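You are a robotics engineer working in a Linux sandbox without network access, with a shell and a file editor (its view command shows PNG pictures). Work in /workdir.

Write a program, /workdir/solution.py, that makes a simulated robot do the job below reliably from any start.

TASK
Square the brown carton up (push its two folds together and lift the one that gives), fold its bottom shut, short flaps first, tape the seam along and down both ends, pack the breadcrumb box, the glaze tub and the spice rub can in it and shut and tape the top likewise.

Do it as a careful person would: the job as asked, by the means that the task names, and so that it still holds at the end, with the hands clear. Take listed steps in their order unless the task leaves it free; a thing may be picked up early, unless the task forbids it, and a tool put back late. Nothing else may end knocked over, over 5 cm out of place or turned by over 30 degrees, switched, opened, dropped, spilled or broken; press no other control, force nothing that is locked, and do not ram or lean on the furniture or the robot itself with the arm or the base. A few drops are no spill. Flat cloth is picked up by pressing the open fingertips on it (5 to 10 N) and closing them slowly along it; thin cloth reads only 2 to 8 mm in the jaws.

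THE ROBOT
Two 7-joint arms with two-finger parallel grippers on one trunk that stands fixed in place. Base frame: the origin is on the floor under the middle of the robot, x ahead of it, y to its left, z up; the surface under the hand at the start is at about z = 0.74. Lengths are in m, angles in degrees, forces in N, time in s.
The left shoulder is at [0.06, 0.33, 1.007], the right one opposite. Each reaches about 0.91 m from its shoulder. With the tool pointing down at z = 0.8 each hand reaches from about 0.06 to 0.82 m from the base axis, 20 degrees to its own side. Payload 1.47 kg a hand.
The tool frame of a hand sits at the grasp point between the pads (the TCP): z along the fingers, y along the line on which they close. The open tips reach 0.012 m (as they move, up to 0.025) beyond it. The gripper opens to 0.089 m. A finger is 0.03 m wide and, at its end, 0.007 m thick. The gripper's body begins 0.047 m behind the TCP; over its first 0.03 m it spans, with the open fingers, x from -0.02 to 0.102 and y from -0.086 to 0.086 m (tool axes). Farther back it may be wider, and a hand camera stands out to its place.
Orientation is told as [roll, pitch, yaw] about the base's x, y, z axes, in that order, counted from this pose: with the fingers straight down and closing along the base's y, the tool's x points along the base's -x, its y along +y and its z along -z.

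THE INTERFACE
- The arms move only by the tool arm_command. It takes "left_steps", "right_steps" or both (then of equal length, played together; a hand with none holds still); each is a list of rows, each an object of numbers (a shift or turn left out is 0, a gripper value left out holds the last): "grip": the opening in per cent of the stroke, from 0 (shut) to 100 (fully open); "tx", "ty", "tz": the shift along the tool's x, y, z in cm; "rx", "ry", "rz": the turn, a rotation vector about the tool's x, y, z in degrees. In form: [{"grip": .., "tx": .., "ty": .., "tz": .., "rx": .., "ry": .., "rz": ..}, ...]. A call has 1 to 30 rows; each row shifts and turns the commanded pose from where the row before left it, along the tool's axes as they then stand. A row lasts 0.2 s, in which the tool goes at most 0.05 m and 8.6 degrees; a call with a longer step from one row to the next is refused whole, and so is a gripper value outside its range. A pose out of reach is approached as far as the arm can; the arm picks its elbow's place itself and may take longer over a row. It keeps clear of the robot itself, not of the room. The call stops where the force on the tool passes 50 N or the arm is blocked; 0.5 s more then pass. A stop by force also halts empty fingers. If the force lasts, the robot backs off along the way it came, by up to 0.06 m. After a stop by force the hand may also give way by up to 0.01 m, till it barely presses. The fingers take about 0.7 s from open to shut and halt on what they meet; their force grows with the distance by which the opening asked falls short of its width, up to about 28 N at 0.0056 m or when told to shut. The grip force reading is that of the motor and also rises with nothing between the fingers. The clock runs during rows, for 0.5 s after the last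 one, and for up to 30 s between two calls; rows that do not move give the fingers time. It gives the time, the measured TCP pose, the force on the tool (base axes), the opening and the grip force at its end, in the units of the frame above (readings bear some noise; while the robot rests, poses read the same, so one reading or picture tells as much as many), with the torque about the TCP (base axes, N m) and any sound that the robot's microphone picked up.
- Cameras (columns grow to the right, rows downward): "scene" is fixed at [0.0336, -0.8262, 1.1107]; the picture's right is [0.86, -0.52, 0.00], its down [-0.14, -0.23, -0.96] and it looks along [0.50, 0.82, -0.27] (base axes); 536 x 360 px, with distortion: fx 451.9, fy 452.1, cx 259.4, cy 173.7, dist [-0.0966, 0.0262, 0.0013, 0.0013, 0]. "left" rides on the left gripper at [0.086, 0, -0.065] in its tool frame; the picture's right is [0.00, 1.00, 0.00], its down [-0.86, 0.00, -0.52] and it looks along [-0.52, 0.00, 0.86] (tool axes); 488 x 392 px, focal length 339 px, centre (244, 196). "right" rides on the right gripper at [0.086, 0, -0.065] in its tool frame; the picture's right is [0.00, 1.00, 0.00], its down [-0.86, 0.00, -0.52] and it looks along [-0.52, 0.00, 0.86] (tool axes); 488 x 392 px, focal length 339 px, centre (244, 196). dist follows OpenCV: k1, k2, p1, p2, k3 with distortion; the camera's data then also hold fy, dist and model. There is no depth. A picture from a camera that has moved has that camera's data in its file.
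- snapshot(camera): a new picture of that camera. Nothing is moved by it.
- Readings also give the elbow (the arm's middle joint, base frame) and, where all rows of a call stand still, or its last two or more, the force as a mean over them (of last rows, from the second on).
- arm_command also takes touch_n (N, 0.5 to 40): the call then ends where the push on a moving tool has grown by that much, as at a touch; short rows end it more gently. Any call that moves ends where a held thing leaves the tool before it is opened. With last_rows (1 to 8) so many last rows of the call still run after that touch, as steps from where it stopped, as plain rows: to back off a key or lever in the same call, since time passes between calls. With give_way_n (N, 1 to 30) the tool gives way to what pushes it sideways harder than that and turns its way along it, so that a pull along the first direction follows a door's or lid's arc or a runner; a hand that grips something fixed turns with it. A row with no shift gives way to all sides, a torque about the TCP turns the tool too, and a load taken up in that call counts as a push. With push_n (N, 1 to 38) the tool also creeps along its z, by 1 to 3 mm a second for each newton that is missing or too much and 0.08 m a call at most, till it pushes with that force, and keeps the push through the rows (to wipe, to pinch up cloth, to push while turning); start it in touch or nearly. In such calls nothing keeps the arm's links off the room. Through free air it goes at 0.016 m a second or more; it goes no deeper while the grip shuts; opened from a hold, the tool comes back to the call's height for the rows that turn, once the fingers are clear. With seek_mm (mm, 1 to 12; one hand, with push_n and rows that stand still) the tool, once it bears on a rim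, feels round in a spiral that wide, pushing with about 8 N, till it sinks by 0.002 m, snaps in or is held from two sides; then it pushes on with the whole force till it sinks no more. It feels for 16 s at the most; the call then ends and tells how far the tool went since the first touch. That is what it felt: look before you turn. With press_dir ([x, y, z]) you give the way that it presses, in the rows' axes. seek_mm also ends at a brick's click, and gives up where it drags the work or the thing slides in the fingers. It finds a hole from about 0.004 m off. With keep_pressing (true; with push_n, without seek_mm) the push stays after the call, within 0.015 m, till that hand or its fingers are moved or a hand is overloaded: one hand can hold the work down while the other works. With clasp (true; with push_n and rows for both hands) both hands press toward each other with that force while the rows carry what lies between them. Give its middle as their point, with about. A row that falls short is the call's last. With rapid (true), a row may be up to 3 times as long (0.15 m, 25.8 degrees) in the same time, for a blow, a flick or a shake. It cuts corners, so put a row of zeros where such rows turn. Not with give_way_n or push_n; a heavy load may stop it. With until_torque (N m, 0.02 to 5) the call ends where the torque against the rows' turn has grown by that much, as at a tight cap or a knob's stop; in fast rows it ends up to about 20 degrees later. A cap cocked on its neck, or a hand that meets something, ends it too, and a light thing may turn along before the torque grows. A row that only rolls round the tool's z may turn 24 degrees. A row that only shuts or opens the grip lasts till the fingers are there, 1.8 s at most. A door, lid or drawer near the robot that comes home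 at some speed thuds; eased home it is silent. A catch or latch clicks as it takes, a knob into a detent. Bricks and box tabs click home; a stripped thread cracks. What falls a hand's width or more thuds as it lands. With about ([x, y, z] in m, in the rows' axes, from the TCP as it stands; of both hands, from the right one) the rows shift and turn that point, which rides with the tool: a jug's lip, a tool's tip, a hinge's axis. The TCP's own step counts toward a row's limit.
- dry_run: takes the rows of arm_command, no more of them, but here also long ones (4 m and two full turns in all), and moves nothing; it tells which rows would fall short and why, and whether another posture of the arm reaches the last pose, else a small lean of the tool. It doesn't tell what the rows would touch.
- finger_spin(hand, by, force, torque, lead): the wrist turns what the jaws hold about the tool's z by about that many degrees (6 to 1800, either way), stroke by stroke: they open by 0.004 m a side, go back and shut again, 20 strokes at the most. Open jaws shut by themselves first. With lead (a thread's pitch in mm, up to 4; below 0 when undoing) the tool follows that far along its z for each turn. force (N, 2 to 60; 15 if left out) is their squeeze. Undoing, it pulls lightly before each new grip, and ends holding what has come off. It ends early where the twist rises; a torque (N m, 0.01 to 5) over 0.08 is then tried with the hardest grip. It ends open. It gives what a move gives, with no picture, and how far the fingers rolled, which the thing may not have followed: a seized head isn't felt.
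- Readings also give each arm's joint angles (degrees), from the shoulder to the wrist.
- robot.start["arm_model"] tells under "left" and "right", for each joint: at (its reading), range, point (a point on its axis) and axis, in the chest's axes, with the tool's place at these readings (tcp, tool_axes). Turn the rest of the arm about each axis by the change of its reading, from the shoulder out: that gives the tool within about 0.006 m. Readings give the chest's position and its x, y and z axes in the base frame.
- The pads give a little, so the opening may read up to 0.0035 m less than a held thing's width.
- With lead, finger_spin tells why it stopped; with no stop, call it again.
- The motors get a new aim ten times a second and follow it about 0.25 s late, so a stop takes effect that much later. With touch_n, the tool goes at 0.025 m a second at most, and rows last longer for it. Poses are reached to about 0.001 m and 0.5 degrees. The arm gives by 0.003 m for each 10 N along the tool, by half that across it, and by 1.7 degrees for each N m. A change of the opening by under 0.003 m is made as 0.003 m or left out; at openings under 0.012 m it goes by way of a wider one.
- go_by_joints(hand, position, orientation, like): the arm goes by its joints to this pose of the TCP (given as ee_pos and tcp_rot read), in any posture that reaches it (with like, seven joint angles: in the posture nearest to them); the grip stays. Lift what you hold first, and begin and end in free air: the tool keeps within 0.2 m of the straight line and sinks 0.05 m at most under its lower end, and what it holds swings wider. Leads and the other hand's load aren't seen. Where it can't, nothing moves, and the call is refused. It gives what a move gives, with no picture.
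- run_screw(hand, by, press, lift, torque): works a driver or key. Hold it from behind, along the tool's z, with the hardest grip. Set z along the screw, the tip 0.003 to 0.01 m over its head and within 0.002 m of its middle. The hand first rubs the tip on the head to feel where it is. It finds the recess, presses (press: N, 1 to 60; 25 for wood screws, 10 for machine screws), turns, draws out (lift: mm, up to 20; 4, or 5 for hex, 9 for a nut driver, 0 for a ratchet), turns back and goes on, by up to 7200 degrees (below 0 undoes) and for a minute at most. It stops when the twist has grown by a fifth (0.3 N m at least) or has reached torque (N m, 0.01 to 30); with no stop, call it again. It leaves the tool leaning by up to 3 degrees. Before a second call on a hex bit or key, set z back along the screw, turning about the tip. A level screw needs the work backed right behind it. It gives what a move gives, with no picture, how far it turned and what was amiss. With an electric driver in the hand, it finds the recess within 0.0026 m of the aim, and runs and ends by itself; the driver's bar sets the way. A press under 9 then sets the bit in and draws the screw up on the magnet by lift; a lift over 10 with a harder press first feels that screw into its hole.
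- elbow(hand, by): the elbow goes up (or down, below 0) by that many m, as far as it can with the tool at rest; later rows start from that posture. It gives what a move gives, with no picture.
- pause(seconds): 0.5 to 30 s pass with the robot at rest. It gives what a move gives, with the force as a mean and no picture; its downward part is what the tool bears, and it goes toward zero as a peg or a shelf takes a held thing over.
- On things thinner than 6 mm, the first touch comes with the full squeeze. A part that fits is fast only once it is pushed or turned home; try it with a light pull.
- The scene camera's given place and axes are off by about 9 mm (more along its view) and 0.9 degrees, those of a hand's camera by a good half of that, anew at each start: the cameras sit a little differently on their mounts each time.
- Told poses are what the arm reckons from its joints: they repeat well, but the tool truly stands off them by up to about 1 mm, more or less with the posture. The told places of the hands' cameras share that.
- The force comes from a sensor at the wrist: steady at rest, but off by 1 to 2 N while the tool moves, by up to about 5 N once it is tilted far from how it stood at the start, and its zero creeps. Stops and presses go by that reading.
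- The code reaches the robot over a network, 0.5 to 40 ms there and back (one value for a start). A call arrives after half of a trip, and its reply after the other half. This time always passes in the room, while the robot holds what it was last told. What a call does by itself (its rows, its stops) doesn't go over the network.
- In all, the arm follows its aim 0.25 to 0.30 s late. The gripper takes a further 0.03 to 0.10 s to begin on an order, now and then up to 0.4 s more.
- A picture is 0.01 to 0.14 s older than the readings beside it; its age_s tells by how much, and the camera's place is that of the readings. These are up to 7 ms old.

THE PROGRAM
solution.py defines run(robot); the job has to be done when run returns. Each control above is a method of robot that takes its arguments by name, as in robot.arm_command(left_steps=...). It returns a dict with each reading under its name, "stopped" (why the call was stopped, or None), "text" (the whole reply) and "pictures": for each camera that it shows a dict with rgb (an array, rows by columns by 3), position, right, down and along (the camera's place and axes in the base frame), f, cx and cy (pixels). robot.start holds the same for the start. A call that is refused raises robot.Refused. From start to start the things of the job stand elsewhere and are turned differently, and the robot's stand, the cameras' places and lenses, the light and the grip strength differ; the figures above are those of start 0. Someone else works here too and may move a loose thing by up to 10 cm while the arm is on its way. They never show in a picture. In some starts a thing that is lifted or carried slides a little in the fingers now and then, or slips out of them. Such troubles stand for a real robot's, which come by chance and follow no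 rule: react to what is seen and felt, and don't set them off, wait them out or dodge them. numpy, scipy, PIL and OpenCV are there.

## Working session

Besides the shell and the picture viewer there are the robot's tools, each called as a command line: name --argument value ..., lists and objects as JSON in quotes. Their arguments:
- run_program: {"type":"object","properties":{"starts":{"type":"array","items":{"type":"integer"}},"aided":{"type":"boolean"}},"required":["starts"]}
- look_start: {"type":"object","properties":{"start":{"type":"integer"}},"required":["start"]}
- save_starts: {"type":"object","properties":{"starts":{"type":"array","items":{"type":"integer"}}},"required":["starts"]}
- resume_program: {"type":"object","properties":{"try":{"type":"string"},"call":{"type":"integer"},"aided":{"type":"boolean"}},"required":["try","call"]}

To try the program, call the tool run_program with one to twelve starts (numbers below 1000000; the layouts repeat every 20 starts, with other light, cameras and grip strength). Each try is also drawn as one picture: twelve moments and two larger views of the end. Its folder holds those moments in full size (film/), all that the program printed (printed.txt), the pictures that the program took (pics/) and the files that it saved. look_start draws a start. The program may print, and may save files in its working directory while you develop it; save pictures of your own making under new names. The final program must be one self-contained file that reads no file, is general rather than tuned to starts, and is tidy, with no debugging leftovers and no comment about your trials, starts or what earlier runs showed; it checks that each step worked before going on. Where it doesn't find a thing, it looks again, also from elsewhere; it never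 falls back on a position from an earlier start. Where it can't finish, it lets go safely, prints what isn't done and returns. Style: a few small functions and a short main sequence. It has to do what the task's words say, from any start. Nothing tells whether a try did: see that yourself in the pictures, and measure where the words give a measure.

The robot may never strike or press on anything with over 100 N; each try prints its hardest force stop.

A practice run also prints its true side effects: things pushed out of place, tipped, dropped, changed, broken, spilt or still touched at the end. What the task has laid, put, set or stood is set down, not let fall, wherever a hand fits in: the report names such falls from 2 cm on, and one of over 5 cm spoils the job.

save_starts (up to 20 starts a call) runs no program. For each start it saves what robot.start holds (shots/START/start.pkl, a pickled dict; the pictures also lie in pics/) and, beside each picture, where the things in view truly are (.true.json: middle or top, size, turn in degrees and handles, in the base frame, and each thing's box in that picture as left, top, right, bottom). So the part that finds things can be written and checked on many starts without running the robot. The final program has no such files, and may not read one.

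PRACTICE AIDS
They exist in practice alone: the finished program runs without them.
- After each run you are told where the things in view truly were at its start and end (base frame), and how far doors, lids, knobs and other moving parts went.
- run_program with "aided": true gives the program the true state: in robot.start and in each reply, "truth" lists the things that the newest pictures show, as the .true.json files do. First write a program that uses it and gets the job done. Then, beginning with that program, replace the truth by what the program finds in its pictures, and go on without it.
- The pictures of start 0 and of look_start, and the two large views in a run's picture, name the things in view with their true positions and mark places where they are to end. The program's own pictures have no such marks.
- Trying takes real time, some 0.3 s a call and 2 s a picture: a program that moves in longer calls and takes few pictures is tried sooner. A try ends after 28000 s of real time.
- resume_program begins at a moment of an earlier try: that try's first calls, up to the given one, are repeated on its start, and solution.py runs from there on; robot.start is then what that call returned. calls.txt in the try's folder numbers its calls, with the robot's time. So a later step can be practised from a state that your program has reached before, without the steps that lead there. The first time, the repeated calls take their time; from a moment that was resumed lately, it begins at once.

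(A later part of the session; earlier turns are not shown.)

```bash
cd /workdir; ls; wc -l src/*.py; cat tmp/fake.txt | tail -60
```

```text
dev
pics
runs
shots
solution.py
src
start0
tmp
   90 src/1_base.py
  265 src/2_arms.py
   94 src/3_camera.py
  177 src/4_vision.py
  142 src/5_scene.py
  168 src/6_paths.py
  331 src/7_steps.py
   11 src/8_main.py
 1278 total
     [tape the top: left out of reach at [0.458 0.28  1.08 ] q=[-33. -19.  31. 116.  10.  80. 175.]]
   17l 10 rows tape:266>approach:102>ready:250>withdraw:220 p=[0.46 0.31 1.07] q=[-33 -19  31 116  10  80 175] elbow y=0.28 z=1.30 out=0.378 t=100
11 S=0.41 -0.11 F=0.39 -0.11 W=0.42 -0.11 -166
     [square the carton: the right arm has no posture for its next path]
     [stand it bottom up: the right arm has no posture for its next path]
   2l 13 rows stand_up:108>tumble:92>approach:102>ready:250 p=[0.41 0.22 1.06] q=[  71  -32  -41  123  -21   83 -143] elbow y=0.46 z=1.28 out=0.534
   3l 13 rows fold_short_flaps:191>approach:102>ready:250>withdraw:220 p=[0.41 0.22 1.06] q=[  71  -32  -41  123  -21   83 -143] elbow y=0.46 z=1.28 out=0.534
   6r 9 rows tape:301>roll:287>move:164 p=[ 0.21 -0.17  1.01] q=[-52 -28  26 166  59 123 -20] elbow y=-0.24 z=1.29 out=-0.155
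   17r 12 rows tape:300>move:164 p=[ 0.2  -0.17  0.98] q=[-53 -23  27 168  56 118 -25] elbow y=-0.26 z=1.30 out=-0.171 t=550
12 S=0.52 -0.15 F=0.49 -0.12 W=0.49 -0.11 -172
     [spread the top's long flaps: the right arm has no posture for its next path]
   10l 15 rows pack:252>approach:102>ready:250>withdraw:220 p=[0.43 0.18 1.04] q=[  39  -17  -15  122   -4   74 -154] elbow y=0.36 z=1.30 out=0.452 t=548
13 S=0.46 -0.19 F=0.44 -0.16 W=0.47 -0.13 -172
   6r 6 rows tape:301>roll:287>move:164 p=[ 0.26 -0.16  1.01] q=[-52 -25  28 164  67 119 -16] elbow y=-0.25 z=1.29 out=-0.162
   17r 8 rows tape:300>move:164 p=[ 0.25 -0.15  0.99] q=[-40 -19  21 166  66 111 -19] elbow y=-0.28 z=1.30 out=-0.191 t=582
14 S=0.42 -0.11 F=0.40 -0.11 W=0.43 -0.11 -166
     [square the carton: the right arm has no posture for its next path]
     [stand it bottom up: right out of reach at [ 0.5  -0.28  1.08] q=[ -23.   -5.   32.  103.    3.   81. -171.]]
   2l 16 rows stand_up:108>tumble:92>approach:102>ready:250 p=[0.38 0.27 1.07] q=[  35  -32  -18  127   -9   84 -159] elbow y=0.41 z=1.28 out=0.501
     [fold the bottom's short flaps: right out of reach at [ 0.5  -0.28  1.08] q=[ -23.   -5.   32.  103.    3.   81. -171.]]
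   3l 16 rows fold_short_flaps:191>approach:102>ready:250>withdraw:220 p=[0.38 0.27 1.07] q=[  35  -32  -18  127   -9   84 -159] elbow y=0.41 z=1.28 out=0.501
     [turn the bottom's seam to the tape gun: right out of reach at [ 0.5  -0.28  1.08] q=[ -23.   -5.   32.  103.    3.   81. -171.]]
   4l 16 rows swivel:203>find:91>views_from:51>withdraw:220 p=[0.38 0.27 1.07] q=[  35  -32  -18  127   -9   84 -159] elbow y=0.41 z=1.28 out=0.501
     [fold the bottom's long flaps: right out of reach at [ 0.5  -0.28  1.08] q=[ -23.   -5.   32.  103.    3.   81. -171.]]
   5l 16 rows fold_long_flaps:220>approach:102>ready:250>withdraw:220 p=[0.38 0.27 1.07] q=[  35  -32  -18  127   -9   84 -159] elbow y=0.41 z=1.28 out=0.501
     [tape the bottom: right out of reach at [ 0.5  -0.28  1.08] q=[ -23.   -5.   32.  103.    3.   81. -171.]]
   6l 16 rows tape:266>approach:102>ready:250>withdraw:220 p=[0.38 0.27 1.07] q=[  35  -32  -18  127   -9   84 -159] elbow y=0.41 z=1.28 out=0.501
     [lay the carton over: right out of reach at [ 0.5  -0.28  1.08] q=[ -23.   -5.   32.  103.    3.   81. -171.]]
   7l 16 rows lay_over:116>tumble:92>approach:102>ready:250 p=[0.38 0.27 1.07] q=[  35  -32  -18  127   -9   84 -159] elbow y=0.41 z=1.28 out=0.501
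     [stand it top up: right out of reach at [ 0.5  -0.28  1.08] q=[ -23.   -5.   32.  103.    3.   81. -171.]]
   8l 16 rows open_upward:144>approach:102>ready:250>withdraw:220 p=[0.38 0.27 1.07] q=[  35  -32  -18  127   -9   84 -159] elbow y=0.41 z=1.28 out=0.501
     [spread the top's long flaps: right out of reach at [ 0.5  -0.28  1.08] q=[ -23.   -5.   32.  103.    3.   81. -171.]]
   9l 16 rows spread_long_flaps:173>approach:102>ready:250>withdraw:220 p=[0.38 0.27 1.07] q=[  35  -32  -18  127   -9   84 -159] elbow y=0.41 z=1.28 out=0.501
     [pack the breadcrumb box: right out of reach at [ 0.5  -0.28  1.08] q=[ -23.   -5.   32.  103.    3.   81. -171.]]
   10l 16 rows pack:252>approach:102>ready:250>withdraw:220 p=[0.38 0.27 1.07] q=[  35  -32  -18  127   -9   84 -159] elbow y=0.41 z=1.28 out=0.501
     [pack the glaze tub: right out of reach at [ 0.5  -0.28  1.08] q=[ -23.   -5.   32.  103.    3.   81. -171.]]
   11l 16 rows pack:252>approach:102>ready:250>withdraw:220 p=[0.38 0.27 1.07] q=[  35  -32  -18  127   -9   84 -159] elbow y=0.41 z=1.28 out=0.501
     [pack the spice rub can: right out of reach at [ 0.5  -0.28  1.08] q=[ -23.   -5.   32.  103.    3.   81. -171.]]
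   12l 16 rows pack:252>approach:102>ready:250>withdraw:220 p=[0.38 0.27 1.07] q=[  35  -32  -18  127   -9   84 -159] elbow y=0.41 z=1.28 out=0.501
     [raise the top's long flaps: right out of reach at [ 0.5  -0.28  1.08] q=[ -23.   -5.   32.  103.    3.   81. -171.]]
   13l 16 rows raise_long_flaps:183>approach:102>ready:250>withdraw:220 p=[0.38 0.27 1.07] q=[  35  -32  -18  127   -9   84 -159] elbow y=0.41 z=1.28 out=0.501
     [fold the top's short flaps: right out of reach at [ 0.5  -0.28  1.08] q=[ -23.   -5.   32.  103.    3.   81. -171.]]
   14l 16 rows fold_short_flaps:191>approach:102>ready:250>withdraw:220 p=[0.38 0.27 1.07] q=[  35  -32  -18  127   -9   84 -159] elbow y=0.41 z=1.28 out=0.501
     [turn the top's seam to the tape gun: right out of reach at [ 0.5  -0.28  1.08] q=[ -23.   -5.   32.  103.    3.   81. -171.]]
   15l 16 rows swivel:203>find:91>views_from:51>withdraw:220 p=[0.38 0.27 1.07] q=[  35  -32  -18  127   -9   84 -159] elbow y=0.41 z=1.28 out=0.501
     [fold the top's long flaps: right out of reach at [ 0.5  -0.28  1.08] q=[ -23.   -5.   32.  103.    3.   81. -171.]]
   16l 16 rows fold_long_flaps:220>approach:102>ready:250>withdraw:220 p=[0.38 0.27 1.07] q=[  35  -32  -18  127   -9   84 -159] elbow y=0.41 z=1.28 out=0.501
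     [tape the top: right out of reach at [ 0.5  -0.28  1.08] q=[ -23.   -5.   32.  103.    3.   81. -171.]]
   17l 16 rows tape:266>approach:102>ready:250>withdraw:220 p=[0.38 0.27 1.07] q=[  35  -32  -18  127   -9   84 -159] elbow y=0.41 z=1.28 out=0.501 t=27
15 S=0.49 -0.11 F=0.47 -0.13 W=0.49 -0.11 -172 t=623
16 S=0.41 -0.11 F=0.39 -0.13 W=0.42 -0.11 -165
   6r 9 rows tape:301>roll:287>move:164 p=[ 0.21 -0.17  1.01] q=[-48 -28  22 166  58 122 -19] elbow y=-0.25 z=1.29 out=-0.161
   17r 13 rows tape:300>move:164 p=[ 0.2  -0.17  0.98] q=[-49 -23  23 168  55 117 -24] elbow y=-0.26 z=1.30 out=-0.177 t=590
17 S=0.50 -0.11 F=0.48 -0.11 W=0.49 -0.11 -172 t=602
18 S=0.41 -0.12 F=0.39 -0.12 W=0.42 -0.11 -165
   6r 9 rows tape:301>roll:287>move:164 p=[ 0.21 -0.17  1.01] q=[-51 -28  25 166  58 123 -20] elbow y=-0.24 z=1.29 out=-0.156
   7l 6 rows lay_over:118>find:91>views_from:51>withdraw:220 p=[ 0.46 -0.    0.98] q=[-14  37  36  95  46  89 128] elbow y=0.35 z=1.22 out=0.438
   17r 29 rows tape:300>move:164 p=[ 0.2  -0.17  0.99] q=[ 35 -60 -73 175  27  77  16] elbow y=-0.51 z=1.16 out=-0.461 t=612
19 S=0.48 -0.11 F=0.46 -0.11 W=0.49 -0.11 -172
   17r 6 rows tape:300>move:164 p=[ 0.26 -0.14  0.99] q=[-36 -19  19 165  69 109 -17] elbow y=-0.29 z=1.30 out=-0.195 t=584
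```

```bash
cd /workdir; cat src/1_base.py src/2_arms.py
```

```text
"""Squares a flat carton, tapes its bottom, packs three goods in it and tapes its top."""
import itertools
from typing import NamedTuple

import cv2
import numpy as np
from scipy.optimize import least_squares, minimize
from scipy.spatial.transform import Rotation

X, Y, Z = np.eye(3)
HANDS = ("left", "right")
SIDE = {"left": 1, "right": -1}
TOOL_DOWN = np.diag([-1.0, 1.0, -1.0])
TABLE = 0.74
CRUISE = 1.08           # height at which the hands pass over everything
TIP = 0.0244            # reach of the shut fingertips beyond the TCP
FINGER = 0.015          # half the width of a finger


class Trouble(Exception):
    """A step did not work out."""


class Missed(Trouble):
    """A step failed in a way that allows another attempt."""


# ---------------------------------------------------------------- geometry

def vec(*values):
    return np.array(values, float)


def unit(v):
    return v / np.linalg.norm(v)


def turn(axis, degrees):
    return Rotation.from_rotvec(unit(axis) * degrees, degrees=True).as_matrix()


def toward(a, b, degrees):
    """The direction a, swung by an angle toward the direction b across it."""
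    return a * np.cos(np.radians(degrees)) + b * np.sin(np.radians(degrees))


def frame(z, x):
    """Tool axes with the fingers along z and the camera on the side of x."""
    z = unit(z)
    x = unit(x - z * (x @ z))
    return np.column_stack([x, np.cross(z, x), z])


def ramp(value, start, end):
    return float(np.clip((value - start) / (end - start), 0, 1))


class Pose(NamedTuple):
    p: np.ndarray
    R: np.ndarray

    def moved(self, shift):
        return Pose(self.p + shift, self.R)

    def at_height(self, z):
        return Pose(vec(*self.p[:2], z), self.R)

    def turn_to(self, other):
        return Rotation.from_matrix(self.R.T @ other.R).as_rotvec(degrees=True)

    def blend(self, other, k):
        part = Rotation.from_rotvec(self.turn_to(other) * k, degrees=True).as_matrix()
        return Pose(self.p + (other.p - self.p) * k, self.R @ part)

    def steps_to(self, other, step, degrees=8):
        return max(1, int(np.ceil(max(np.linalg.norm(other.p - self.p) / step,
                                      np.linalg.norm(self.turn_to(other)) / degrees))))

    def line_to(self, other, count):
        return [self.blend(other, (i + 1) / count) for i in range(count)]


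def backed(pose, distance):
    return pose.moved(-distance * pose.R[:, 2])


def tool_at(point, R, offset):
    """The pose that puts a point given in the tool frame at a place."""
    return Pose(point - R @ offset, R)


# ---------------------------------------------------------------- arms

MOST_STRAIN = 15
POLE = vec(-0.11, 0)        # stands on the robot's stand, behind the arms


class Arm:
    """Kinematics of one arm, used to pick a posture that suits a whole path."""

    def __init__(self, start, hand):
        model, chest = start["arm_model"][hand], np.array(start["chest position"])
        self.side = SIDE[hand]
        self.zero = np.array(model["at"])
        self.low, self.high = np.array(model["range"]).T
        self.points = np.array(model["point"]) + chest
        self.axes = [unit(np.array(axis)) for axis in model["axis"]]
        self.skews = [np.cross(np.eye(3), axis) for axis in self.axes]
        self.tool = Pose(np.array(model["tcp"]) + chest,
                         Rotation.from_matrix(np.array(model["tool_axes"]).T).as_matrix())
        self.wall = max(0.48, (self.points[3] + 0.1 * self.axes[3])[1] + 0.05)     # the wall on the left is no nearer

    def forward(self, joints):
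        """The tool's pose, and a point on each joint's axis with its direction."""
        R, shift, points, axes = np.eye(3), np.zeros(3), [], []
        for axis, point, skew, angle in zip(self.axes, self.points, self.skews, np.radians(joints - self.zero)):
            points.append(R @ point + shift)
            axes.append(R @ axis)
            part = np.eye(3) + np.sin(angle) * skew + (1 - np.cos(angle)) * skew @ skew
            shift, R = shift + R @ (point - part @ point), R @ part
        return Pose(R @ self.tool.p + shift, R @ self.tool.R), np.array(points), np.array(axes)

    def solve(self, goal, joints, rounds):
        """The joints that the arm would settle in at a pose, or None."""
        for _ in range(rounds):
            pose, points, axes = self.forward(joints)
            error = np.r_[goal.p - pose.p, 0.3 * pose.R @ np.radians(pose.turn_to(goal))]
            if np.linalg.norm(error) < 3e-4:
                return joints
            J = np.vstack([np.cross(axes, pose.p - points).T, 0.3 * axes.T])
            change = J.T @ np.linalg.solve(J @ J.T + 1e-5 * np.eye(6), error)
            joints = np.clip(joints + np.degrees(change) * min(1, 0.4 / np.abs(change).max()), self.low, self.high)
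        return None

    def strain(self, joints):
        """Grows near joint limits and a straight wrist, and with an elbow that is low, in, out or by the pole."""
        _, points, axes = self.forward(joints)
        housing = points[3] + 0.1 * axes[3]
        forearm = np.vstack([housing, points[5] + self.side * np.outer((0.15, 0.25, 0.34), axes[4])])
        margin = np.minimum(joints - self.low, self.high - joints)
        excess = [*(22 - margin) / 7, (35 - joints[3]) / 10, (joints[3] - 155) / 4, (28 - joints[5]) / 8, (abs(joints[2]) - 70) / 45,
                  (1.2 - points[3][2]) / 0.1, (0.2 - self.side * points[3][1]) / 0.06,
                  (housing[1] + 0.085 - self.wall) / 0.009, (0.16 - np.linalg.norm(forearm[:, :2] - POLE, axis=1).min()) / 0.014]
        return float(np.sum(np.maximum(excess, 0) ** 2))

    def path_strain(self, joints, poses, enough):
        worst = 0
        for pose in poses:
            joints = self.solve(pose, joints, 10)
            worst = np.inf if joints is None else max(worst, self.strain(joints))
            if worst > enough:
                return np.inf
        return worst

    def legs(self, start, end):
        """Postures that lead from one to another while the tool stays near the straight line."""
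        a, b, middle = (self.forward(joints)[0].p for joints in (start, end, (start + end) / 2))
        count = int(np.sqrt(np.linalg.norm(middle - (a + b) / 2) / 0.05)) + 1
        legs = []
        for k in np.arange(1, count) / count:
            joints = start + (end - start) * k
            for _ in range(6):
                pose, points, axes = self.forward(joints)
                J = np.cross(axes, pose.p - points).T
                joints = joints + 0.7 * np.degrees(np.linalg.pinv(J) @ (a + (b - a) * k - pose.p))
            legs.append(joints)
        return legs + [end]

    def swing_strain(self, start, end):
        stops = [start] + self.legs(start, end)
        on_way = stops[1:-1] + [(a + b) / 2 for a, b in zip(stops, stops[1:])]
        return max(0, max(map(self.strain, on_way)) - self.strain(start)) / 2 + np.abs(end - start).max() / 400

    def postures(self, path, now):
        """Postures at a path's first pose as (strain, joints), the easiest first."""
        dx, dy, _ = path[0].p - self.points[0]
        heading = -self.side * np.degrees(np.arctan2(dy, dx))
        seeds = [now] + [vec(heading - swivel, 15, swivel, 120, 0, 60, roll)
                         for swivel in (0, 15, 30, -15, 45, -30, 60, -45, 80, -65, 100) for roll in (0, -110, 110)]
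        poses = path[:1]
        for pose in path[1:]:
            if poses[-1].steps_to(pose, 0.02, 6) > 1 or pose is path[-1]:
                poses += poses[-1].line_to(pose, poses[-1].steps_to(pose, 0.05, 12))
        found, least = [], MOST_STRAIN
        for joints in (self.solve(path[0], seed, 30) for seed in seeds):
            if joints is not None and all(np.abs(joints - other).max() > 5 for _, other in found):
                strain = self.path_strain(joints, poses, least + 2)
                found.append((strain + self.swing_strain(now, joints) if strain < np.inf else strain, joints))
                least = min(least, found[-1][0])
        return sorted((item for item in found if item[0] < MOST_STRAIN), key=lambda item: item[0])


class Hands:
    """Both hands: keeps the last readings and turns paths of poses into rows."""

    def __init__(self, robot):
        self.robot = robot
        self.arms = {hand: Arm(robot.start, hand) for hand in HANDS}
        self.reading = robot.start
        self.aim = {hand: self.pose(hand) for hand in HANDS}
        self.clear = CRUISE         # the height from which the hands are free to leave
        self.carrying, self.holding_down = set(), set()
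        self.sounds = ""

    @property
    def free(self):
        return [hand for hand in HANDS if hand not in self.carrying | self.holding_down]

    def pose(self, hand):
        R = Rotation.from_euler("xyz", self.reading[hand + "_tcp_rot"], degrees=True).as_matrix()
        return Pose(np.array(self.reading[hand + "_ee_pos"]), R @ TOOL_DOWN)

    def force(self, hand):
        return np.array(self.reading[hand + "_wrist_force"])

    def width(self, hand):
        return self.reading[hand + "_grip_width"]

    def joints(self, hand):
        return np.array(self.reading[hand + "_joint angles"])

    def note(self, reply):
        self.reading = reply
        self.sounds += " ".join(line for line in reply["text"].splitlines() if line.startswith("heard"))
        if reply["stopped"]:
            self.aim = {hand: self.pose(hand) for hand in HANDS}
        return reply["stopped"] or ""

    def rows(self, hand, poses, grip):
        rows = []
        for a, b in zip([self.aim[hand]] + poses, poses):
            values = np.r_[100 * a.R.T @ (b.p - a.p), a.turn_to(b)]
            rows.append(dict(zip(("tx", "ty", "tz", "rx", "ry", "rz"), map(float, values))))
            if grip is not None:
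                rows[-1]["grip"] = float(grip)
        return rows

    def sample(self, paths, step):
        """Cuts paths into rows, so that the hands reach their waypoints together."""
        poses = {hand: [self.aim[hand]] for hand in paths}
        for i in range(max(map(len, paths.values()), default=0)):
            goals = {hand: path[min(i, len(path) - 1)] for hand, path in paths.items()}
            count = max(poses[hand][-1].steps_to(goal, step) for hand, goal in goals.items())
            for hand, goal in goals.items():
                poses[hand] += poses[hand][-1].line_to(goal, count)
        return {hand: path[1:] for hand, path in poses.items()}

    def move(self, paths, step=0.045, grip=None, **options):
        """Follows {hand: waypoints}; tells whether an asked-for touch ended the move."""
        todo = self.sample(paths, step)
        while any(todo.values()):
            steps = {hand + "_steps": self.rows(hand, poses[:30], grip[hand] if isinstance(grip, dict) else grip)
                     for hand, poses in todo.items()}
            stop = self.note(self.robot.arm_command(**steps, **options))
            if not stop:
                self.aim.update({hand: poses[:30][-1] for hand, poses in todo.items()})
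                todo = {hand: poses[30:] for hand, poses in todo.items()}
                self.check_arrival(paths)
            elif "as much as was asked" in stop:
                return True
            elif "held thing left" not in stop:
                raise Trouble(f"the arm was stopped: {stop}")
            elif self.carrying & set(paths):
                self.carrying -= set(paths)
                raise Missed("a thing slipped out of the fingers")
            else:
                gaps = [[self.aim[hand].steps_to(pose, 0.001, 0.5) for pose in poses[:30]] for hand, poses in todo.items()]
                done = int(np.argmin(np.sum(gaps, axis=0)))
                todo = self.sample({hand: poses[done:] for hand, poses in todo.items()}, step * 1.05)
        return False

    def check_arrival(self, hands):
        for hand in hands:
            if f"{hand} hand out of reach" in self.reading["text"]:
                wanted, self.aim[hand] = self.aim[hand], self.pose(hand)
                if wanted.steps_to(self.aim[hand], 0.015, 5) > 1:
                    raise Trouble(f"the {hand} hand fell short of its aim")

    def wait(self, seconds):
        self.note(self.robot.pause(seconds=seconds))

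    def shift(self, hand, by, **options):
        return self.move({hand: [self.aim[hand].moved(by)]}, **options)

    def grip(self, hand, opening):
        self.move({hand: [self.aim[hand]]}, grip=opening)

    def take(self, hand, least, most):
        """Shuts the fingers and checks that they hold something of the right width."""
        self.grip(hand, 0)
        if not least <= self.width(hand) <= most:
            self.grip(hand, 100 * min(1, (most + 0.025) / 0.089))
            raise Missed(f"the {hand} hand did not get hold")
        self.carrying.add(hand)

    def release(self, hand, opening):
        self.carrying.discard(hand)
        self.grip(hand, opening)

    def press(self, hand, direction, newtons, reach, free=None):
        """Creeps along a direction until the hand pushes that much harder than when it was free."""
        start, free = self.aim[hand].p, self.force(hand) if free is None else free
        while (missing := newtons - (free - self.force(hand)) @ direction) > 0.5:
            if (self.aim[hand].p - start) @ direction > reach:
                raise Missed(f"the {hand} hand felt nothing to press on")
            self.shift(hand, direction * np.clip(missing * 0.0004, 0.001, 0.003))

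    def withdraw(self):
        """Takes the free hands straight up and over to their own sides."""
        self.move({hand: [pose.at_height(max(self.clear, pose.p[2])), aside(hand, pose)]
                   for hand, pose in self.aim.items()
                   if hand in self.free and np.linalg.norm(aside(hand, pose).p - pose.p) > 0.01})

    def swing(self, hand, path):
        """Goes by the joints to a path's first pose, in the posture that suits the whole path."""
        arm = self.arms[hand]
        for _, joints in arm.postures(path, self.joints(hand))[:4]:
            try:
                for leg in arm.legs(self.joints(hand), joints):
                    self.go_by_joints(hand, arm.forward(leg)[0], leg)
                return
            except self.robot.Refused:
                continue
        raise Trouble(f"the {hand} arm has no posture for its next path")

    def go_by_joints(self, hand, pose, joints):
        angles = Rotation.from_matrix(pose.R @ TOOL_DOWN).as_euler("xyz", degrees=True)
        stop = self.note(self.robot.go_by_joints(hand=hand, position=pose.p.tolist(),
                                                 orientation=angles.tolist(), like=joints.tolist()))
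        self.aim[hand] = self.pose(hand)
        if stop:
            raise Trouble(f"the arm was stopped: {stop}")

    def effort(self, hand, path):
        postures = self.arms[hand].postures(round_trip(hand, path), self.joints(hand))
        return postures[0][0] if postures else np.inf

    def ready(self, paths, grip=None):
        """Brings hands from above to the first poses of their paths."""
        self.withdraw()
        for hand, path in paths.items():
            self.swing(hand, round_trip(hand, path))
        self.move({hand: path[:1] for hand, path in paths.items()}, grip=grip)


def aside(hand, pose):
    """A pose at cruising height, with the fingers turned down, that leaves the middle to the other hand."""
    y = np.clip(pose.p[1], 0.03, 0.28) if hand == "left" else min(pose.p[1], -0.28)
    upright = Rotation.align_vectors([-Z], [pose.R[:, 2]])[0].as_matrix()
    return Pose(vec(np.clip(pose.p[0], 0.42, 0.5), y, max(CRUISE, pose.p[2])), upright @ pose.R)


def round_trip(hand, path):
    leaving = path[-1].at_height(max(path[0].p[2], path[-1].p[2]))
    return [aside(hand, path[0]), *path, leaving, aside(hand, leaving)]
```

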